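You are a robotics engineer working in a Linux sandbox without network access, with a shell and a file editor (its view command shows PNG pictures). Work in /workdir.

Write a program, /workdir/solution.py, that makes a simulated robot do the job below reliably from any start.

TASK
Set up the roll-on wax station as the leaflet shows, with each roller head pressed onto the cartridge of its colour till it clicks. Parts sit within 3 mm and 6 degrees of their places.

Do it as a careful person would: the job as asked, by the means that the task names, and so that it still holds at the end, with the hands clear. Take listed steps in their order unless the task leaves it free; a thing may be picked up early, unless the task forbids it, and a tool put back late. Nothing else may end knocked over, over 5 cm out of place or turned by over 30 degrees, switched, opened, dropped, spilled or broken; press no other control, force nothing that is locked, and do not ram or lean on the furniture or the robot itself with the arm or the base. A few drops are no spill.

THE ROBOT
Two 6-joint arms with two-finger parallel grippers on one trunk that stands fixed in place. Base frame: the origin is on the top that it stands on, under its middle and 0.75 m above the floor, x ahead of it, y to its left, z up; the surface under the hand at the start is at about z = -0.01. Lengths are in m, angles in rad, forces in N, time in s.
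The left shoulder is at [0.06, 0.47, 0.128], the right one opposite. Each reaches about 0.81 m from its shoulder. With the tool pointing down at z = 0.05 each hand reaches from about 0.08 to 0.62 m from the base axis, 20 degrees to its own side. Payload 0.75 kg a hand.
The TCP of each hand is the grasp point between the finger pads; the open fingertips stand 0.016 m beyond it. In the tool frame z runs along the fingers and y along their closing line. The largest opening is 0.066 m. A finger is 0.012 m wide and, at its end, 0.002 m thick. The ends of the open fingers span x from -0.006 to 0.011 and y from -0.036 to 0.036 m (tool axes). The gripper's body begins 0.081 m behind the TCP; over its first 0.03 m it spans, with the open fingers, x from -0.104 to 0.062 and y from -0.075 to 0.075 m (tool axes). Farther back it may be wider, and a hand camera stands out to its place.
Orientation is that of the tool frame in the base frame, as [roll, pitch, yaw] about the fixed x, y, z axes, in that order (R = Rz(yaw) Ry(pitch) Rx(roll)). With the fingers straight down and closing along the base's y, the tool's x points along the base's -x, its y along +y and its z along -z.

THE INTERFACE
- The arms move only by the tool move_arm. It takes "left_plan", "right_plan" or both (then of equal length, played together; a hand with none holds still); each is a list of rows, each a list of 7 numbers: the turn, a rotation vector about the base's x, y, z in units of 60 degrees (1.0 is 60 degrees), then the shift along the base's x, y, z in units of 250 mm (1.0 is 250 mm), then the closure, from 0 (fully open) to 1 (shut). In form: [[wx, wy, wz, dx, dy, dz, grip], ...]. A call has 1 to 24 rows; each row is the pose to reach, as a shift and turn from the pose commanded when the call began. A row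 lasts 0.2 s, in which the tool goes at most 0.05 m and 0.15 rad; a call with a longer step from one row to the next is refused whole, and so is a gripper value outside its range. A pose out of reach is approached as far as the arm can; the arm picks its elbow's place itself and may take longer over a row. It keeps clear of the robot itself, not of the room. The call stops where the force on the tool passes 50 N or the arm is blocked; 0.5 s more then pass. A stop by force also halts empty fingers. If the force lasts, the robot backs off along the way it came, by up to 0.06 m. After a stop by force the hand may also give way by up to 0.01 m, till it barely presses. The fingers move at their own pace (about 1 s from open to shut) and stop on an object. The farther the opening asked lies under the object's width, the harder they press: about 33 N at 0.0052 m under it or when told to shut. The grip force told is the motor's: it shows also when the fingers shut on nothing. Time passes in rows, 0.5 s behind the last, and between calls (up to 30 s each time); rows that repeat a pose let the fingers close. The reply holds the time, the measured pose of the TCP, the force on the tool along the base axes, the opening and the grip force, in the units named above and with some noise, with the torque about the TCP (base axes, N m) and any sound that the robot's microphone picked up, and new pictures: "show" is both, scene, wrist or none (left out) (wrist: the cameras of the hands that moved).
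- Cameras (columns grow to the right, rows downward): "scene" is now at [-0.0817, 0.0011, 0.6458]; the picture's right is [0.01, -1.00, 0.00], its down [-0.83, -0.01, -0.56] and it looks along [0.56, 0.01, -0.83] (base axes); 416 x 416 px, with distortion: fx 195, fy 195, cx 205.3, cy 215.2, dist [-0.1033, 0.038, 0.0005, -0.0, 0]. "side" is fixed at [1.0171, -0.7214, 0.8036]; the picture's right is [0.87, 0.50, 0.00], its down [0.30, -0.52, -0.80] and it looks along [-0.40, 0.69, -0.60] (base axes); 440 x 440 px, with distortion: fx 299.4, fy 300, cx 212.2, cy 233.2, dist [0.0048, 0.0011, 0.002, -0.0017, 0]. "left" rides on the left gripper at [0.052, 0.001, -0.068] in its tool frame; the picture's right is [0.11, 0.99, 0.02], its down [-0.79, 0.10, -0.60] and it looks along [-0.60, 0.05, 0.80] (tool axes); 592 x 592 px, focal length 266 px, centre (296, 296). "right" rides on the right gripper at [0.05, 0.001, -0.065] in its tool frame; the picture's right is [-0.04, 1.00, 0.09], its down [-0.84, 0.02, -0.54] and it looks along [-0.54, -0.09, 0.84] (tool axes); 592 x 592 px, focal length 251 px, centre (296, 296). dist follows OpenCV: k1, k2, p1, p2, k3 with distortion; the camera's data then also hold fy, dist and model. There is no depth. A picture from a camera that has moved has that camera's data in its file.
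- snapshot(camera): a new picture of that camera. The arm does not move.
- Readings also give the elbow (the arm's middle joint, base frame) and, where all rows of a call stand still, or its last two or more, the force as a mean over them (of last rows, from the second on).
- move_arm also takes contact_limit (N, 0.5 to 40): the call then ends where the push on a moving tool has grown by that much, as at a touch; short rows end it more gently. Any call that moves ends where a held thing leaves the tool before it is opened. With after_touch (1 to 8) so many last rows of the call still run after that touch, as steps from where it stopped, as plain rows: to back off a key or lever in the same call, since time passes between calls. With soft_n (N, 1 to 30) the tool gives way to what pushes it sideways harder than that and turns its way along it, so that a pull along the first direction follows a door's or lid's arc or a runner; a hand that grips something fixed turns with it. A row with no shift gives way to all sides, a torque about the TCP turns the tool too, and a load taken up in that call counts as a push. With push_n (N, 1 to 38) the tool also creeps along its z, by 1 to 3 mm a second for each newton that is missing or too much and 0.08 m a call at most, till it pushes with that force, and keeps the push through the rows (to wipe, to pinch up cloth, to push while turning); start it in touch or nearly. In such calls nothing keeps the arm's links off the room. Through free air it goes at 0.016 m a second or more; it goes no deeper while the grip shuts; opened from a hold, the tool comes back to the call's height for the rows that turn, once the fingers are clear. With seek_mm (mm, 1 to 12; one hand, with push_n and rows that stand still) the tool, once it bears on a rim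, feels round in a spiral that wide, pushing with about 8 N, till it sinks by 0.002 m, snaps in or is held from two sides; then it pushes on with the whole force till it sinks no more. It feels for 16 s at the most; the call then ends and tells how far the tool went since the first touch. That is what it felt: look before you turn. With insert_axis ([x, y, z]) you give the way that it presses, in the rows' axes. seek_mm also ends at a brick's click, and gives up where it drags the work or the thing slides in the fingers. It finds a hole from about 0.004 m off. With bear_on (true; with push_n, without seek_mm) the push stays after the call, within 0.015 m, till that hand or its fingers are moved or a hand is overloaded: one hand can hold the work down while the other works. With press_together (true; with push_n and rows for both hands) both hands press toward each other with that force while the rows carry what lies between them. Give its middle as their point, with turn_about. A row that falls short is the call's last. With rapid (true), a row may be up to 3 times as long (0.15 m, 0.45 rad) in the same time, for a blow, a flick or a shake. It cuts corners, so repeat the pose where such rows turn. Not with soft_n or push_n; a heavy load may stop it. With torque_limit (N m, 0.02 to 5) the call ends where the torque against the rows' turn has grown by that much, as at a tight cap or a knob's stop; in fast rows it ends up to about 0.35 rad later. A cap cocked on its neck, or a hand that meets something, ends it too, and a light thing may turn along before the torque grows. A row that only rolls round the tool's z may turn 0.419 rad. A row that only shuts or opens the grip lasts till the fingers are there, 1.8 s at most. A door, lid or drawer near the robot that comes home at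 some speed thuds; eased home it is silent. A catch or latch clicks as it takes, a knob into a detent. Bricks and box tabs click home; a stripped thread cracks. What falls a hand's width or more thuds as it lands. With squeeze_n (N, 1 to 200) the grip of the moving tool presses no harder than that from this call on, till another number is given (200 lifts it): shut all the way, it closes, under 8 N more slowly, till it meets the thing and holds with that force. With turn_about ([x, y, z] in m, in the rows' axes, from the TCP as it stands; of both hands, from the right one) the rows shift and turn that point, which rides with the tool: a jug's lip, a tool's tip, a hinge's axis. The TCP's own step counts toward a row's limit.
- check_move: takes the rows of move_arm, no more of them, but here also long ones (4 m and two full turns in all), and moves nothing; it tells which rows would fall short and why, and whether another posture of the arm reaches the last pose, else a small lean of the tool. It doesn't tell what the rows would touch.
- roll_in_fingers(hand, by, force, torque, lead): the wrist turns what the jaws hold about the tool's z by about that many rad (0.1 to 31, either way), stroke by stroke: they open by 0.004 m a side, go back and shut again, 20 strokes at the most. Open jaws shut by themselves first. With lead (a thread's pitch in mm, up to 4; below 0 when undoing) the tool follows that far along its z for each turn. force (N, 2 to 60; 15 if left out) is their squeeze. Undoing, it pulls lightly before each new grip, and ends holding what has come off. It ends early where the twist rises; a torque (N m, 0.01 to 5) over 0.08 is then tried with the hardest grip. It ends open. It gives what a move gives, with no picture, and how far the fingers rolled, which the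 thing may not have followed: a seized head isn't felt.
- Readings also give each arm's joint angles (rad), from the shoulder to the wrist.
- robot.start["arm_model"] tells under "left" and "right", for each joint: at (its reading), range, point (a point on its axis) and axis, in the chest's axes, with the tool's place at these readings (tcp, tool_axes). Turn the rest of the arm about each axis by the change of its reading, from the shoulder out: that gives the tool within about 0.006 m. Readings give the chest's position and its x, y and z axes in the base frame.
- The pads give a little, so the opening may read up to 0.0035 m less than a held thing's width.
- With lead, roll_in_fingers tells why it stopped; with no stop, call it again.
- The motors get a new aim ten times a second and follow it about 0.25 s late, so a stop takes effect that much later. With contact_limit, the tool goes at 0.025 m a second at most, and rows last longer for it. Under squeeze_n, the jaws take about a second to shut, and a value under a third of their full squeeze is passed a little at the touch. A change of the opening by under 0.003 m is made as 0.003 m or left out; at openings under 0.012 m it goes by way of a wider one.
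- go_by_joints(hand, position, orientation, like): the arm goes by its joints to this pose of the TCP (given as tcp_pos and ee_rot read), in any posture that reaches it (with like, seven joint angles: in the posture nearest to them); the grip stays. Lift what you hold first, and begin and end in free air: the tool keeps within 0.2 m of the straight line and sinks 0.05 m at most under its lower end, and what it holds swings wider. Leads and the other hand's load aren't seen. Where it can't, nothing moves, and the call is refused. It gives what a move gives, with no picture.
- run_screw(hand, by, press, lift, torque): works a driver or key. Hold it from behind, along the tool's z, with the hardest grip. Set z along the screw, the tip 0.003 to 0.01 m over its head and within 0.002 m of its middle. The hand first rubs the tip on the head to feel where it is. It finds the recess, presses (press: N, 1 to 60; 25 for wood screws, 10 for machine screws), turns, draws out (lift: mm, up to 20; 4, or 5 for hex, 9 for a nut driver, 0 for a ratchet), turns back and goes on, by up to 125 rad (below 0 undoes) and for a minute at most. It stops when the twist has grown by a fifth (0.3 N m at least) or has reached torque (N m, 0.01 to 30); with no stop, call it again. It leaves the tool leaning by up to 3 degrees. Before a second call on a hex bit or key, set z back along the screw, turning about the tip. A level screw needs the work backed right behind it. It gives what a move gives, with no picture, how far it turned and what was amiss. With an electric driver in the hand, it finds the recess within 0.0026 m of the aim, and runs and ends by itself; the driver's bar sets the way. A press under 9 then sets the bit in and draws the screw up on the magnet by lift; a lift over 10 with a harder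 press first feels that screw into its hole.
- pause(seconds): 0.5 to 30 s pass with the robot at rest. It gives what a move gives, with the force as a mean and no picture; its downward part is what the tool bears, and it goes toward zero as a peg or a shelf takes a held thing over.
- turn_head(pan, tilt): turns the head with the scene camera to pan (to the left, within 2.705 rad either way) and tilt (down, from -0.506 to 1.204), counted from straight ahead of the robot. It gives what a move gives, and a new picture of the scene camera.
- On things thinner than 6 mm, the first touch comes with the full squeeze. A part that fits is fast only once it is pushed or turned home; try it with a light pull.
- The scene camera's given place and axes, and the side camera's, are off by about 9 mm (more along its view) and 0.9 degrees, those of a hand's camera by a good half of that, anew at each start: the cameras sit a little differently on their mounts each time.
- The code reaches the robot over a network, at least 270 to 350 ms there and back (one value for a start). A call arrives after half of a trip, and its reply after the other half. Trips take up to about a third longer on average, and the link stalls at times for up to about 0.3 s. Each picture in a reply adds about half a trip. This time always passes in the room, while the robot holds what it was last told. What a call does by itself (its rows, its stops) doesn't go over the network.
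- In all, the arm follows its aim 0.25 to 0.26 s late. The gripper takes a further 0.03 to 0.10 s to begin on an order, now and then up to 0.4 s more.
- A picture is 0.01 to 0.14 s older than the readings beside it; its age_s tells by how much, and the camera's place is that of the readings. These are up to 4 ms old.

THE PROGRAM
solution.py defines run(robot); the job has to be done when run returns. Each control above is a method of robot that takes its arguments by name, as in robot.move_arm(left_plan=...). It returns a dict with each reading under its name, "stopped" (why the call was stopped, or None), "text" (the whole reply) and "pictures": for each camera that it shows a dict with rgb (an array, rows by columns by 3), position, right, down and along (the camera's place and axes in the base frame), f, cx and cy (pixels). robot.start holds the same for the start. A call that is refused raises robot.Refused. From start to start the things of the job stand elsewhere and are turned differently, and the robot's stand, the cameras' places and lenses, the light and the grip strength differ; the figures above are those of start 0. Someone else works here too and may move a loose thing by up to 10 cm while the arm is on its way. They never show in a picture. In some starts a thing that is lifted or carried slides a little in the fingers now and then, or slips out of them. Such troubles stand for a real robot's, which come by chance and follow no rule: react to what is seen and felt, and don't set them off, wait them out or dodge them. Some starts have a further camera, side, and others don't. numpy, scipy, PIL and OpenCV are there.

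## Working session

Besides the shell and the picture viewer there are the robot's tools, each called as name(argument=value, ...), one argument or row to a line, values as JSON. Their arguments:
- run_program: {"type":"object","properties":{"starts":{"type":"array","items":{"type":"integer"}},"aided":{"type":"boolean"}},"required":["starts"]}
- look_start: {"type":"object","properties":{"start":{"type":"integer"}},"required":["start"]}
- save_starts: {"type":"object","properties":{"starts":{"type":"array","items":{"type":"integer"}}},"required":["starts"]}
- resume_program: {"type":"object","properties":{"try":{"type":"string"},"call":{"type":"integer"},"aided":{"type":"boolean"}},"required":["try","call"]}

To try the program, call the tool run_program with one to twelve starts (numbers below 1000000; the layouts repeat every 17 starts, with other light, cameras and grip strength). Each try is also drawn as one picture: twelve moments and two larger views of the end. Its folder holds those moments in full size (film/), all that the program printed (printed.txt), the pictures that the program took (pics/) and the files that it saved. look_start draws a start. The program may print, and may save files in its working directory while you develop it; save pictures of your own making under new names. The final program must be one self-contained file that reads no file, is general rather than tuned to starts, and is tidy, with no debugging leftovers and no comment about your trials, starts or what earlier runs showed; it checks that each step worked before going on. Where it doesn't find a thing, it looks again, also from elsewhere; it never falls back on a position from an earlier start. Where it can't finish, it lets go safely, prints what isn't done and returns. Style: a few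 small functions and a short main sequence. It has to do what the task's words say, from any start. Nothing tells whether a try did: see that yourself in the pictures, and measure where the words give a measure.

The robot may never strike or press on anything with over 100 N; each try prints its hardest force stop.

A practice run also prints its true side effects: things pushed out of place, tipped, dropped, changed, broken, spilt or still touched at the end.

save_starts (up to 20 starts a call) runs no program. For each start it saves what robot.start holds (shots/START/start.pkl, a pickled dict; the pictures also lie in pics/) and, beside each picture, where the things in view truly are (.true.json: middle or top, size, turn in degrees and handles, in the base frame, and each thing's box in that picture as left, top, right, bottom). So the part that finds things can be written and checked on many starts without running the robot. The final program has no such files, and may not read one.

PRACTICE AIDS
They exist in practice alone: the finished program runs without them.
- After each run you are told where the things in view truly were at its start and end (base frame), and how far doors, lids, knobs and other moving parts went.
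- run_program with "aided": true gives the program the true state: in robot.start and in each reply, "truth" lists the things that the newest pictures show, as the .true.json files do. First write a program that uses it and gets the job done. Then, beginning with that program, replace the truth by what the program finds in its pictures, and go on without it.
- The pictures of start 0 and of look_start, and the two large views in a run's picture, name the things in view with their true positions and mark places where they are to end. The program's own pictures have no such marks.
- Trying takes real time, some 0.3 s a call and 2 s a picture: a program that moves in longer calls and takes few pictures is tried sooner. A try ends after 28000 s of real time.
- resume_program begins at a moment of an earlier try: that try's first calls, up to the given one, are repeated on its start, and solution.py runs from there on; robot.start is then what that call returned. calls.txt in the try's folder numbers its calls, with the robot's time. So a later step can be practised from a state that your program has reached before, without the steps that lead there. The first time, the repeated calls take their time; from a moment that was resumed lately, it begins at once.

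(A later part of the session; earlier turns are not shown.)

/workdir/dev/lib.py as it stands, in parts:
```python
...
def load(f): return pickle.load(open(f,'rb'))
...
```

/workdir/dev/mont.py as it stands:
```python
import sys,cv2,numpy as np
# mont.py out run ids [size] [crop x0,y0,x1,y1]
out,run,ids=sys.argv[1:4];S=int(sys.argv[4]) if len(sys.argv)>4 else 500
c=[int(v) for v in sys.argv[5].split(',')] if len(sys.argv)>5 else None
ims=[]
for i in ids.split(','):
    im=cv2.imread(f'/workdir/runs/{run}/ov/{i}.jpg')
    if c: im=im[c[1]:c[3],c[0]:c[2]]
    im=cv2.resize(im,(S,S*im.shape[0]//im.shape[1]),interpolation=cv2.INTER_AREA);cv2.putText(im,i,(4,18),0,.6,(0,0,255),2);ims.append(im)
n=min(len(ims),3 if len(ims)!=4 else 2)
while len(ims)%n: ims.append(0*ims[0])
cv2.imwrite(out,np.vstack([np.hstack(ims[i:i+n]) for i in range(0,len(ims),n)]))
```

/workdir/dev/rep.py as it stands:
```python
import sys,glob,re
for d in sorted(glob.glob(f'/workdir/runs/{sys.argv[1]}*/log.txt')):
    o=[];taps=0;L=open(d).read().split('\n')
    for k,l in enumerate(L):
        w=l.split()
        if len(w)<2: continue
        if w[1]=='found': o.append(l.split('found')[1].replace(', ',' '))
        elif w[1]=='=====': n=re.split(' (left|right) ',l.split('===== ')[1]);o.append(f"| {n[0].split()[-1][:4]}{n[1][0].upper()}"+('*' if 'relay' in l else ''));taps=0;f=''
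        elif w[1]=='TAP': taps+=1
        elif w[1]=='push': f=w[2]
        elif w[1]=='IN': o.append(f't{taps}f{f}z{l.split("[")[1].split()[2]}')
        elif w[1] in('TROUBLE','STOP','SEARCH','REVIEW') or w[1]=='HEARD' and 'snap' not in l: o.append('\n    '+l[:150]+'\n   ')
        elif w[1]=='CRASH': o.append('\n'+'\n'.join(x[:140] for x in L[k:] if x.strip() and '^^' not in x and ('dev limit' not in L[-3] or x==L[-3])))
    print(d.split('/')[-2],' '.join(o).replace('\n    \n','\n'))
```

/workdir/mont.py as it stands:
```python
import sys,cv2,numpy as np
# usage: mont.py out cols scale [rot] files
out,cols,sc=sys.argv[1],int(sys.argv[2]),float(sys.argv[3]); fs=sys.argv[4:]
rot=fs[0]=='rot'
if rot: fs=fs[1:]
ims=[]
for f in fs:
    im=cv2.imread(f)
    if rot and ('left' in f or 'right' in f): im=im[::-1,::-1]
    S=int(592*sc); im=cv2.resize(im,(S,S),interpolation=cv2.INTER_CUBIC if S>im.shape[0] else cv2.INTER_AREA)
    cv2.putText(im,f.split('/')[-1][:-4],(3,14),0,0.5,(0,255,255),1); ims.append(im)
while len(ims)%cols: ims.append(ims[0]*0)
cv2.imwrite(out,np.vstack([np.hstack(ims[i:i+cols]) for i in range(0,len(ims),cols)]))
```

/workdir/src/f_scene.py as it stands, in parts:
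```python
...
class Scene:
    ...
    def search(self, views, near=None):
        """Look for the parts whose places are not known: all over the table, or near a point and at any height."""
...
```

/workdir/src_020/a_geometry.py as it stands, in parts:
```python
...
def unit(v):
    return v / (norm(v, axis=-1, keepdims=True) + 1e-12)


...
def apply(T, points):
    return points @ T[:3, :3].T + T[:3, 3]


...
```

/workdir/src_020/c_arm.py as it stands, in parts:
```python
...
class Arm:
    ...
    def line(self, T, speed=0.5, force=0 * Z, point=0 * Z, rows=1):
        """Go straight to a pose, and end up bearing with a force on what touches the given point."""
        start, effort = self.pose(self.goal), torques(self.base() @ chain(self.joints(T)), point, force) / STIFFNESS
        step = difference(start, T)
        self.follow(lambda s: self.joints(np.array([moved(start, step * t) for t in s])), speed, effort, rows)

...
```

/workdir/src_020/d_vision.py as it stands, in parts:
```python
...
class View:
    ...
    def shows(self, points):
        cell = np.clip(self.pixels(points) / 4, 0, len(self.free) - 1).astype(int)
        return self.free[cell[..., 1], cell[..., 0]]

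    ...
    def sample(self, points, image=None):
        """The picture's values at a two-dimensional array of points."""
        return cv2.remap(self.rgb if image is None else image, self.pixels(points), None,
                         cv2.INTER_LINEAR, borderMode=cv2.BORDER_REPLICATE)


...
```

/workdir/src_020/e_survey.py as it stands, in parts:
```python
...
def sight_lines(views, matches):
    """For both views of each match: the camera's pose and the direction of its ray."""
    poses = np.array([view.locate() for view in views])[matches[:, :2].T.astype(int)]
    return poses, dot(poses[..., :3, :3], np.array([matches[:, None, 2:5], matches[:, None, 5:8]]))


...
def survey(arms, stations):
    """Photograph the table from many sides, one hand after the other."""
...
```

```bash
cd /workdir/dev && export OMP_NUM_THREADS=1; grep -A12 "^def truth" crops.py; f=$(find ../shots -name "*.true.json" | head -1); head -c 700 $f; echo; ls ../shots; python3 - <<'E'
from lib import *
import glob
ims=[]
for f in sorted(glob.glob('/workdir/runs/0[12][18]_*/survey.pkl'))[:16]:
    arms,views,M,_=load(f)
    try: sc=load(f.replace('survey','scene'))
    except: continue
    poses,rays=sight_lines(views,M);eyes,rays=poses[...,:3,3],unit(rays);normal,span=np.cross(*rays),eyes[1]-eyes[0]
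    P=eyes[0]+rays[0]*(dot(np.cross(span,rays[1]),normal)/(dot(normal,normal)+1e-12))[:,None]
    P=P[(norm(normal,axis=1)>.08)&(abs(dot(span,unit(normal)))<3*MM)]
    # top view of the table plane, in the dock frame
    g=np.stack(np.meshgrid(np.arange(-.95,.95,.004),np.arange(.6,-.55,-.004),[0.]),-1)[:,:,0];G=apply(sc.table,g)
    S=np.array([np.where(v.shows(G)[...,None],v.sample(G),np.nan) for v in views]);im=np.nan_to_num(np.nanmedian(S,0)).astype(np.uint8)[...,::-1].copy()
    px=lambda p:(int((p[0]+.95)/.004),int((.6-p[1])/.004))
    for p in apply(inv(sc.table),P):
        if p[2]>.03 and abs(p[:2]).max()<1: cv2.circle(im,px(p),1,(0,0,255) if p[2]>.12 else (0,200,0),-1)
    for s in SHOULDERS.values(): cv2.circle(im,px(apply(inv(sc.table),np.array(s))),6,(255,0,0),2)
    for x in (-.6,.6): cv2.line(im,px([x,-.6]),px([x,.6]),(0,255,255))
    cv2.putText(im,f.split('/')[-2],(3,14),0,.5,(0,0,255));ims.append(im)
    if len(ims)==9: break
cv2.imwrite('/workdir/v/tab.png',np.vstack([np.hstack(ims[i:i+3]) for i in range(0,9,3)]))
E
```

```text
def truth(s):
    T={}
    for f in glob.glob(f'/workdir/shots/{s}/pics/*.true.json'):
        for t in json.load(open(f))['things']: T[(t['name'],tuple(t['centre']))]=t
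    return list(T.values())
def bestviews(pics,c,n,dirn=None):
    V=[]
    for p in pics:
        Y=(c-p['C'][:3,3])@p['C'][:3,:3]
        if Y[2]<0.03: continue
        u=proj(p,c)
        if u.min()<40 or u.max()>550: continue
        a,b=u.astype(int)
{"time_s": 0.0, "things": [{"name": "wax strip carton", "centre": [0.351, 0.395, 0.053], "size": [0.075, 0.018, 0.099], "yaw": 83.0, "tilt": 0, "foot_top_z": [0.004, 0.103], "box": [204, 194, 212, 218]}, {"name": "roll-on warmer", "centre": [0.46, -0.321, 0.053], "size": [0.066, 0.038, 0.099], "yaw": -44.0, "tilt": 0, "foot_top_z": [0.004, 0.103], "box": [204, 358, 227, 390]}, {"name": "honey wax cartridge", "centre": [0.532, 0.441, 0.058], "size": [0.052, 0.024, 0.109], "yaw": 73.0, "tilt": 0, "foot_top_z": [0.004, 0.113], "box": [242, 190, 251, 213]}, {"name": "roller cover", "centre": [0.382, 0.284, 0.031], "size": [0.059, 0.031, 0.056], "yaw": -20.0, "tilt": 0, "foot_top_z": [0.004, 0.05
0
1
10
11
12
13
14
15
16
17
18
19
2
3
4
5
6
7
8
9<stdin>:13: RuntimeWarning: All-NaN slice encountered
```

View /workdir/v/tab.png

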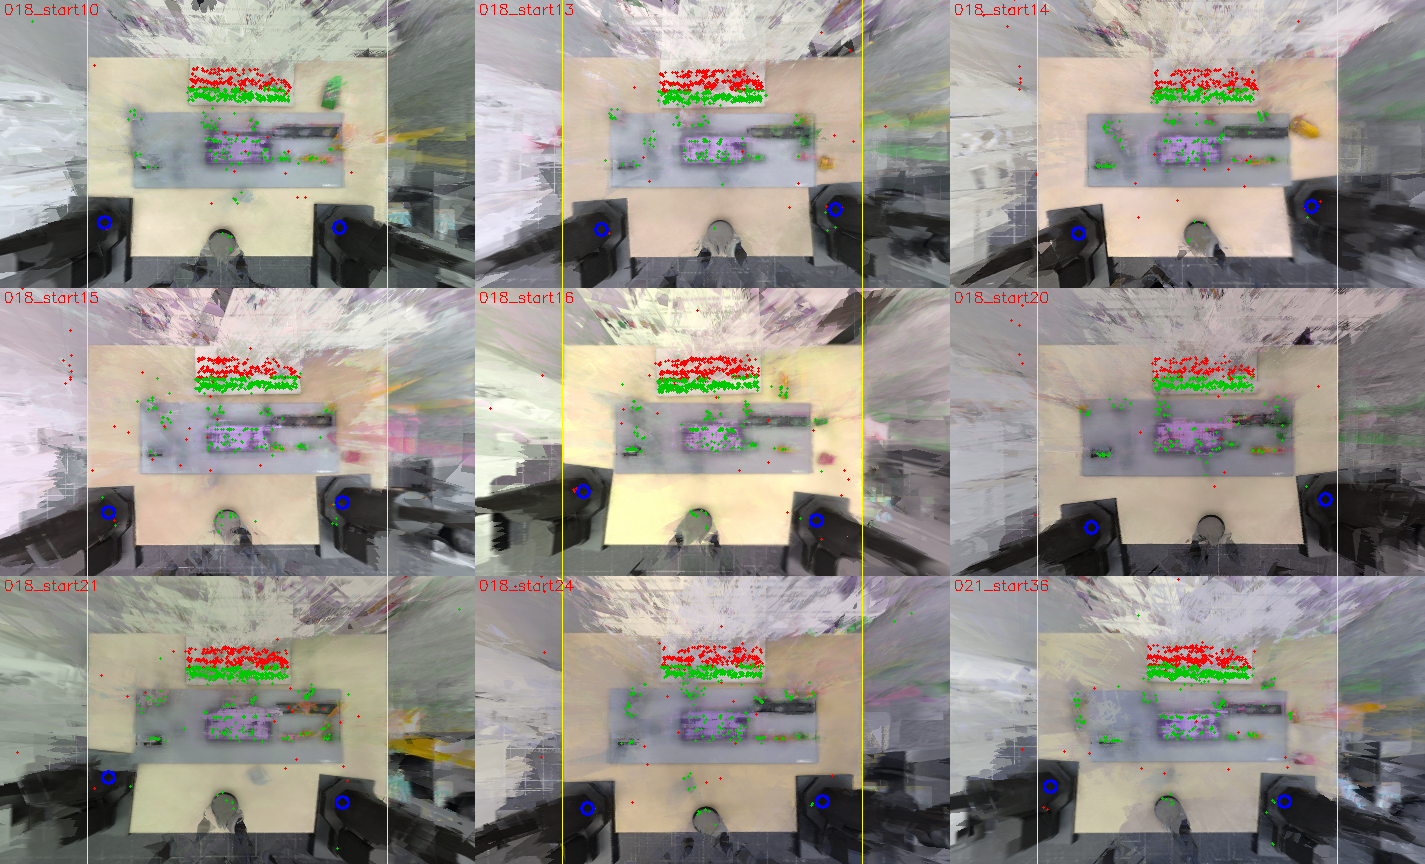

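```bash
cd /workdir && python3 - <<'E'
import glob,re,collections
D=collections.defaultdict(list);H=collections.defaultdict(list)
for f in sorted(glob.glob('runs/019*/log.txt')+glob.glob('runs/021*/log.txt')+glob.glob('runs/018*/log.txt')):
    L=[l for l in open(f) if 'HEARD' not in l]
    for i,l in enumerate(L):
        if 'at grip' in l:
            m=[re.search(r'fit (?:\w+ )?(\w+) \[.*?\] (\S+) (\S+)',L[j]) for j in (i-2,i-1,i+2)]
            if m[0][1]=='cover' and '018' in f: continue
            D[m[0][1]].append((min(float(m[0][3]),float(m[1][3])),f[5:16].replace('_start','/').rstrip('/')))
            if m[2]: H[m[2][1]].append(float(m[2][3]))
for k,v in D.items(): v.sort();print(k,len(v),v[:8],v[len(v)//2][0],'\n   in hand',sorted(H[k])[:10])
E
python3 dev/rep.py 021 | grep -A12 "start4[056]" | cut -c1-400; sed -n 188,215p runs/021_start40/log.txt | cut -c1-130; grep -B42 -A14 "has not come home" runs/021_start43/log.txt | grep -v "track\|dock"| cut -c1-130
```

```text
carton 28 [(0.48, '021/43'), (0.5, '021/36'), (0.52, '021/36'), (0.53, '021/36'), (0.56, '021/39'), (0.58, '021/36'), (0.6, '021/43'), (0.6, '021/43')] 0.89 
   in hand [0.56, 0.62, 0.67, 0.68, 0.7, 0.7, 0.75, 0.76, 0.76, 0.77]
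warmer 51 [(0.83, '021/40'), (0.85, '018/13'), (0.85, '019/21'), (0.85, '021/43'), (0.86, '018/14'), (0.86, '021/45'), (0.87, '018/16'), (0.88, '018/13')] 0.91 
   in hand [0.8, 0.82, 0.82, 0.83, 0.84, 0.84, 0.85, 0.85, 0.85, 0.85]
cartridge 54 [(0.69, '018/21'), (0.75, '018/14'), (0.75, '019/21'), (0.75, '021/45'), (0.76, '018/21'), (0.76, '019/21'), (0.77, '018/10'), (0.77, '018/16')] 0.84 
   in hand [0.45, 0.69, 0.74, 0.75, 0.75, 0.76, 0.76, 0.77, 0.77, 0.78]
head 58 [(0.49, '018/13'), (0.5, '021/40'), (0.54, '021/46'), (0.6, '021/43'), (0.65, '019/21'), (0.65, '021/46'), (0.66, '018/16'), (0.66, '021/43')] 0.78 
   in hand [0.43, 0.59, 0.64, 0.66, 0.67, 0.68, 0.7, 0.7, 0.7, 0.72]
cover 20 [(0.47, '019/21'), (0.51, '019/15'), (0.55, '019/21'), (0.58, '019/21'), (0.64, '019/15'), (0.64, '019/21'), (0.64, '021/45'), (0.65, '019/21')] 0.68 
   in hand [0.56, 0.56, 0.59, 0.61, 0.61, 0.64, 0.72, 0.74, 0.75, 0.77]
021_start40  [86 76 82 75 84 74 82 81 73 85 85 79 77] | cartL t1f8z0.02 | warmL t1f11z0.62 | warmL t1f11z0.2 | warmL t1f11z0.7 | cartR t2f20z0.99 | cartR t2f23z0.78 | cartR t1f23z0.43 | headR* 
    801 HEARD right hand out of reach, approached as far as the arm can: row 6 (row 6: the arm would meet the robot's body; short by 0.004 m and 0.0 rad)
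    801 STOP out of reach [0.9 2.3 -1.3] 0.0606
    802 TROUBLE yellow head the right arm stopped: out of reach
    808 HEARD right hand out of reach, approached as far as the arm can: row 1 (row 1: the arm would meet the robot's body; short by 0.005 m and 0.0 rad)
    808 STOP out of reach [0.8 1.2 -0.9] 0.0606
    809 TROUBLE recover the right arm stopped: out of reach
    812 HEARD right hand out of reach, approached as far as the arm can: row 1 (row 1: the arm would meet the robot's body; short by 0.004 m and 0.0 rad)
    812 STOP out of reach [0.4 1.7 -1.6] 0.0606
    813 TROUBLE recover the right arm stopped: out of reach
    816 HEARD right hand out of reach, approached as far as the arm can: row 1 (row 1: the arm would meet the robot's body; short by 0.005 m and 0.0 rad)
    816 STOP out of reach [1.9 1.6 -0.8] 0.0606
    817 TROUBLE recover the right arm stopped: out of reach
--
021_start45  [85 80 74 72 84 74 85 82 78 86 84 70 70] | cartL t1f8z0.01 | warmR t1f11z0.16 | warmL t1f11z0.42 | warmL* | warmL* | warmL t1f11z0.67 | cartR t1f19z0.4 | cartR* | cartR* | cartR t1f14z0.39 | cartR t1f15z0.07 | headR t3f19z0.02 | headR* | headR* | headR t3f19z0.84 | headR t3f15z0.9 | coveR 
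    1356 TROUBLE cover it tipped in the fingers when it was pushed
    | coveR 
    1398 TROUBLE cover it is no longer where it was seen
    1459 SEARCH NEAR cover [0.26 -0.27 0.02] (array([0.26, -0.28, 0.03]), array([0.01, -0, 1]), 74)
    | coveR t1f5z0.47 | coveL t2f5z0.52 | coveL t3f5z0.25
021_start46  [84 79 81 69 86 74 82 74 81 77 85 78 80] | cartL t1f8z0.28 | warmL t1f11z0.56 | warmL t1f7z0.56 | warmL t1f11z0.73 | cartR t2f38z0.87 | cartR t3f44z0.15 | cartR t1f23z0.74 | headR t3f23z0.95 | headR* | headR* | headR t4f23z1.0 | headR t3f27z0.89 | coveR t3f5z0.37 | coveL t1f5z0.15 | coveL t2f5z-0.02
858 TAP head 0 [0 0] [-6.2 1.2 10.4 1.2 2.1 0.01] [1.8 0.8 15.3]
859   fit yellow head [7.1 0.12 6.3 -0.05 8.3 -0.08] 0.31 0.42 [28] #73
859   fit dock [0.04 -0.24 0.04 0.01 0 -0.22] 0.82 0.82 [14] #74
859   track warmer [-0.01 -0.63 -0.05 0.01 -0 -0.25] [10.7] [23] #75
859   track yellow cartridge [0.03 -0.3 -0.03 0.01 0 -0.1] [9.5] [14] #76
869 TAP head 1 [-0 0] [-1.4 1.1 2.1 0.29 0.73 -0.34] [0.7 -1.0 10.5]
870   fit yellow head [-0.34 0.04 -0.43 0.03 -0.06 0.05] 0.43 0.43 [32] #77
870   fit dock [0.07 0.03 0.1 0.02 -0.01 -0.01] 0.81 0.81 [12] #78
870   track warmer [-0.07 -0.04 0.06 0 -0 -0.02] [18.5] [20] #79
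870   track yellow cartridge [0.03 0.01 0.06 0 -0 -0.01] [9.1] [12] #80
877 TAP head 2 [0 -0] [-1.8 0.28 1.2 0.2 0.64 -0.17] [-0.5 -2.3 10.9]
879 push 3 [-0.48 0.21 7.8 0.28 0.47 -0.1] [-2.8 -5.3 9.7] [0 0]
881 push 7 [-0.41 -1.8 7.4 -0.19 0.27 0.09] [-1.0 -1.1 15.0] [0 0]
882 push 11 [0.06 -3.5 6.7 -0.32 0.14 0.56] [-0.5 -1.5 20.0] [0.63 -0.11]
884 push 12 [0.22 -3.5 6.5 -0.57 -0.06 0.95] [-4.0 -3.8 17.5] [2.3 -0.06]
886 push 14 [0.18 -3.1 6.7 -0.41 -0.18 1.1] [-5.3 -3.7 17.3] [3.9 0.02]
887 push 16 [-0.02 -2.2 6.2 -0.42 -0.18 1.2] [-4.8 -5.8 19.5] [5.2 0.05]
889 push 20 [0.11 -2.6 5.7 -0.55 -0.19 1.3] [-1.8 0.1 24.2] [5.9 -0.01]
891 push 21 [0.23 -3.7 5.2 -0.63 -0.32 1.5] [-2.7 0.8 25.8] [6.9 -0.01]
892   fit yellow head [-1.1 -0.27 -4.1 0.07 0.02 0.15] 0.38 0.62 [29] #81
911   fit dock [-0.29 -0.01 -0.09 -0.01 -0.06 0.29] 0.80 0.80 [17 89 70] #82
911   track warmer [-0.88 0.64 0.14 -0.04 -0.04 0.35] [27.6 23.9 48.8] [31 28 60] #83
911   track yellow cartridge [-0.24 0.36 0.01 -0.01 -0.01 -0.02] [11.3 2.5 8.5] [13  3 10] #84
911   fit yellow head [0.29 -9.4 7.5 18.8 0.05 0.86] 0.56 0.76 [ 90 100  90] #85
911 IN PLACE yellow head [0.24 -4.7 8.3 18.8 0.05 0.86] 0.76
911 TROUBLE yellow head it has not come home in its place
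918 ===== yellow head left direct cost 2.4 width 0.022 tilt [22.0 11.9]
939   fit yellow head [-0.23 -0.33 -0.03 0.03 0.02 -0.21] 0.77 0.77 [107] #86
1620 gripped 0.0213 0.0222 29.1 [-0.77 0.84 0.37 0.05 0.32 -0.07]
1622   fit yellow head [-0.96 0.11 -0.27 0.21 -0.05 0.15] 0.74 0.74 [66] #138
1628   fit yellow head [-0.29 0.01 -0.21 0.08 0.08 0.1] 0.77 0.77 [64] #139
1637 TAP head 0 [0 0] [1.5 -1.0 2.8 -0.66 -0.85 0.16] [3.9 4.5 4.3]
1638   fit yellow head [0.02 0 -0.02 0.1 0.12 -0.01] 0.76 0.76 [64] #143
1647 TAP head 1 [-0 0] [2.6 -1.2 3.0 -0.49 -0.87 0.02] [4.1 6.2 3.2]
1648   fit yellow head [-0.01 0 -0.05 0.09 0.37 0.02] 0.75 0.75 [65] #147
1656 TAP head 2 [0 -0] [2.3 -1.4 2.6 -0.43 -0.74 -0.03] [4.0 5.1 3.2]
1658   fit yellow head [-0.03 -0.02 0.03 -0.01 0.45 0.05] 0.72 0.72 [66] #151
1663 TAP head 3 [0 0] [2.3 -2.1 2.4 -0.46 -0.75 0.17] [3.2 4.6 3.4]
1665 push 3 [0.74 -0.51 8.5 -0.17 -0.38 0.26] [-4.4 -6.0 3.0] [0 0]
1667 push 7 [0.29 -0.05 8.1 0.11 -0.07 0.24] [-2.5 -3.4 5.9] [0 0]
1668 push 11 [0.23 0.17 8.1 0.22 -0.06 0.23] [-0.8 -0.3 12.1] [0 0]
1670 push 15 [-0 0.47 8.0 0.32 -0.05 0.16] [1.6 2.1 17.6] [0 0]
1672 push 19 [-0.72 1.5 7.8 0.56 0.14 0.29] [-1.5 -0.5 19.0] [0 0]
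1673 push 23 [-1.2 1.8 7.7 0.66 0.26 0.34] [-1.5 -0.3 22.0] [0.46 0.19]
1675 push 27 [-1.3 1.9 7.6 0.7 0.38 0.36] [-0.3 0.3 24.9] [1.1 0.6]
1677 push 28 [-1.3 1.8 7.5 0.85 0.56 0.48] [-2.6 -3.1 24.2] [1.9 1.1]
1678 push 32 [-1.3 1.7 7.5 0.78 0.68 0.57] [-2.0 -1.2 28.4] [2.5 1.5]
1680 push 36 [-1.4 2.1 7.4 0.99 0.8 0.56] [2.2 6.2 33.9] [3.1 1.8]
1682 push 38 [-1.6 2.2 7.3 0.98 0.92 0.67] [-2.6 -3.1 31.2] [3.9 2.2]
1684 push 40 [-1.6 2.1 7.1 1.1 1.2 0.85] [-4.1 -4.5 30.8] [4.7 2.7]
1685 push 41 [-1.5 1.9 7.0 1.2 1.3 0.89] [-5.3 -5.3 33.8] [5.5 3.2]
1687   fit yellow head [-0.11 -0.2 -0.12 -0.01 -0.09 0.22] 0.76 0.76 [64] #155
1694 HEARD heard: thud
1715   fit yellow head [-0.37 2.1 -2.8 -2.1 -0.65 0.81] 0.38 0.38 [95 93 85] #159
1715 IN PLACE yellow head [-0.2 1.5 -2.8 -2.1 -0.65 0.81] 0.38
1715 TROUBLE yellow head it has not come home in its place
1753   fit yellow head [1.5 -6.0 -3.2 13.5 1.0 -1.0] 0.42 0.45 [ 96 106  77] #163
1753 IN PLACE yellow head [1.3 -2.6 -2.8 13.5 1.0 -1.0] 0.45
1802 SEARCH NEAR yellow head [0.36 0.05 0.15] (array([0.43, 0.06, 0.05]), array([0.06, 0.92, -0.4]), 72)
1802 ===== yellow head left relay [0.17 0.23] lean 109 cost 25.6 width 0.048 tilt [6.5 0.93]
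1843   fit yellow head [-0.59 0.53 -0.15 -0.01 -0.01 0.05] 0.74 0.74 [53] #164
1843   fit yellow head [0.23 -0.39 -0.14 0.01 -0.01 -0.01] 0.66 0.66 [90 54] #165
1850 at grip [5.2 0.39 8.7 -1.2 -0.61 0.86]
1852 gripped 0.0472 0.0481 28.4 [2.0 -0.42 4.9 -0.44 -0.59 0.22]
1855   fit yellow head [0.88 -0.08 -1.1 0.05 -6.2 -0.12] 0.63 0.70 [75] #166
1863   fit yellow head [0.06 -0.02 -0.1 0.01 -0 -0.01] 0.76 0.76 [74] #167
1866   fit yellow head [0.06 0.01 -0.06 0.01 0.08 -0.01] 0.77 0.77 [76] #168
```

```bash
cd /workdir && cat dev/pushes.py; python3 dev/pushes.py "0[12][189]" head | cut -c1-260
```

```text
import sys,glob,re
run,kind=sys.argv[1:3]
for d in sorted(glob.glob(f'/workdir/runs/{run}*/log.txt')):
    on=False
    for l in open(d):
        w=l.replace('[',' ').replace(']',' ').split()
        if len(w)<2: continue
        if w[1]=='=====':
            on=kind in l and 'direct' in l
            if on: print('\n'+d.split('start')[1].split('/')[0],'L' if ' left ' in l else 'R',f'tilt{float(w[-1]):.0f}',end=': ')
        elif on and w[1]=='TAP': print(f'T{float(w[8]):.1f}',end=' ')
        elif on and w[1]=='push': print(f'{float(w[5]):.0f}/{float(w[11]):.0f}',end=' ')
print()

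10 R tilt18: T-1.2 T-2.4 3/8 2/10 -2/16 
10 R tilt6: T-2.9 T-4.5 2/6 -1/7 
10 R tilt7: T-4.0 -0/6 
13 R tilt30: T-2.1 T-2.1 4/3 4/10 3/12 -1/15 
13 R tilt12: T-1.8 T-1.2 5/6 4/11 3/14 -1/14 
13 R tilt6: T-1.7 T-2.6 4/10 3/12 1/15 1/15 -1/16 
14 R tilt24: T1.5 T1.4 T1.2 6/5 4/14 4/11 0/14 
14 R tilt6: T-1.4 T-0.9 T-0.8 5/6 3/9 3/9 -1/16 
14 R tilt6: T-2.5 T-2.8 -0/3 
15 R tilt24: T-0.6 T-0.5 T-0.8 6/6 5/10 5/14 4/17 4/21 3/23 -1/24 
15 R tilt6: T-0.3 T-0.1 T-0.3 6/5 6/10 6/17 6/20 6/21 6/26 6/30 6/32 6/34 5/38 5/40 -3/42 
15 R tilt6: T-0.9 T-0.8 T-0.9 6/9 5/12 4/16 3/22 3/23 -1/22 
16 R tilt24: T-0.4 T0.2 T-0.5 6/4 5/13 5/16 4/20 3/19 3/20 -2/20 
16 R tilt6: T-0.5 T0.2 T0.4 T-0.7 6/6 5/8 4/13 0/16 
16 R tilt24: T0.3 T0.1 T0.2 7/6 6/12 5/18 4/17 4/20 3/25 -1/24 
20 R tilt42: T-1.3 T-1.9 5/6 4/11 4/15 2/17 2/20 1/21 -2/21 
20 R tilt24: T-0.6 T-0.1 T-0.1 5/6 5/10 5/15 3/19 3/19 3/20 2/23 -2/29 
20 R tilt6: 
20 R tilt12: T-0.2 T-0.7 T-0.7 6/7 6/14 4/16 4/16 3/18 -0/20 
24 R tilt24: T-1.7 T2.1 T-1.8 5/5 5/6 3/14 3/15 -0/18 
24 R tilt6: 
24 R tilt6: 
24 R tilt18: T-0.0 T-0.2 T0.2 7/6 7/10 6/15 4/17 4/22 -0/23 
24 R tilt6: T0.2 T-0.3 T-0.7 5/8 3/11 3/12 3/15 3/19 3/22 3/23 3/28 2/31 -9/27 -13/32 -16/31 -22/33 -22/43 
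15 R tilt24: T1.1 T1.4 T1.4 8/7 7/10 6/15 5/18 5/22 5/24 1/27 
15 R tilt6: T0.3 T0.4 T0.1 7/8 6/11 6/16 5/18 4/25 1/24 
15 R tilt6: T0.5 T0.1 T-0.0 6/10 6/13 5/15 4/20 4/24 4/24 0/26 
21 R tilt18: T1.6 T1.5 T1.2 7/5 6/11 5/14 3/19 3/16 1/20 
21 R tilt6: T0.3 T-0.6 T-0.3 6/8 6/8 5/13 2/16 1/17 
21 R tilt6: 
21 R tilt6: T-0.7 T-0.7 T-1.2 5/10 5/13 4/16 4/20 0/19 
40 R tilt18: T10.4 T2.1 T1.2 8/10 7/15 7/20 6/18 7/17 6/20 6/24 5/26 
40 L tilt12: T-0.1 T-0.4 T-0.8 6/6 6/9 4/16 4/16 -1/17 
40 R tilt6: T0.3 T0.0 T-0.3 6/10 6/12 5/14 5/17 4/20 0/22 
40 R tilt6: T-0.3 T-0.2 T-0.3 6/8 6/11 5/15 4/18 -0/23 
43 R tilt24: T2.8 T3.0 T2.6 T2.4 8/3 8/6 8/12 8/18 8/19 8/22 8/25 8/24 8/28 7/34 7/31 7/31 7/34 
43 L tilt6: T-0.2 T-0.9 T-0.8 6/7 6/10 5/17 5/19 3/22 3/26 -1/27 
43 R tilt6: T1.6 T1.4 T1.4 7/2 7/8 5/16 4/16 4/17 -0/18 
43 R tilt6: T-0.6 T-0.6 T-0.0 6/8 5/8 0/12 
45 R tilt24: T-0.2 T0.1 T-0.4 6/5 6/10 5/17 4/18 -0/20 
45 R tilt6: T-0.7 T-0.8 T-0.8 6/9 6/10 4/16 4/21 -0/21 
45 R tilt6: T-1.0 T-0.7 T-0.6 6/10 5/10 4/15 0/15 
46 R tilt24: T0.4 T1.2 T0.1 7/7 7/9 6/17 5/21 5/22 0/24 
46 R tilt6: T0.3 T-0.6 T0.5 T-0.4 6/5 6/8 5/17 5/16 4/19 4/20 0/24 
46 R tilt18: T-0.1 T-0.2 T-0.2 7/8 6/11 6/14 5/17 4/23 4/26 0/27 
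```

```bash
cd /workdir && grep -A22 "^1620 gripped" runs/021_start43/log.txt | cut -c1-130; python3 dev/mont.py v/h43.png 021_start43 139,151,154,155 650 300,250,900,850
```

```text
1620 gripped 0.0213 0.0222 29.1 [-0.77 0.84 0.37 0.05 0.32 -0.07]
1622   fit yellow head [-0.96 0.11 -0.27 0.21 -0.05 0.15] 0.74 0.74 [66] #138
1628   fit yellow head [-0.29 0.01 -0.21 0.08 0.08 0.1] 0.77 0.77 [64] #139
1628   fit dock [-0.31 -0.32 0.02 -0 -0 0.04] 0.81 0.81 [19] #140
1628   track warmer [0.01 0.3 0.05 -0 0 0.27] [38.7] [40] #141
1628   track yellow cartridge [0.04 -0.04 -0 0.01 0 0.07] [20.0] [25] #142
1637 TAP head 0 [0 0] [1.5 -1.0 2.8 -0.66 -0.85 0.16] [3.9 4.5 4.3]
1638   fit yellow head [0.02 0 -0.02 0.1 0.12 -0.01] 0.76 0.76 [64] #143
1638   fit dock [-0.01 -0.41 0.06 0.01 -0.01 -0.02] 0.75 0.75 [22] #144
1638   track warmer [-0.71 0.34 0.02 -0.01 -0.01 0.02] [34.9] [37] #145
1638   track yellow cartridge [0.09 -0.1 -0.02 0.01 0 0.16] [11.3] [15] #146
1647 TAP head 1 [-0 0] [2.6 -1.2 3.0 -0.49 -0.87 0.02] [4.1 6.2 3.2]
1648   fit yellow head [-0.01 0 -0.05 0.09 0.37 0.02] 0.75 0.75 [65] #147
1648   fit dock [-0.24 -1.5 0.15 0.04 -0.01 -0.1] 0.73 0.76 [21] #148
1648   track warmer [-0.74 0.41 0.02 -0.01 -0.01 0.16] [28.6] [35] #149
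1648   track yellow cartridge [0.03 0.05 0.01 0 0 0.07] [12.6] [17] #150
1656 TAP head 2 [0 -0] [2.3 -1.4 2.6 -0.43 -0.74 -0.03] [4.0 5.1 3.2]
1658   fit yellow head [-0.03 -0.02 0.03 -0.01 0.45 0.05] 0.72 0.72 [66] #151
1658   fit dock [0.12 0.57 0.17 0.03 -0.01 -0.01] 0.79 0.79 [21] #152
1658   track warmer [-1.0 0.44 0.09 -0.01 -0.03 0.24] [39.5] [42] #153
1658   track yellow cartridge [0.13 -0.1 -0.02 0.01 0 -0.07] [15.2] [19] #154
1663 TAP head 3 [0 0] [2.3 -2.1 2.4 -0.46 -0.75 0.17] [3.2 4.6 3.4]
1665 push 3 [0.74 -0.51 8.5 -0.17 -0.38 0.26] [-4.4 -6.0 3.0] [0 0]
```

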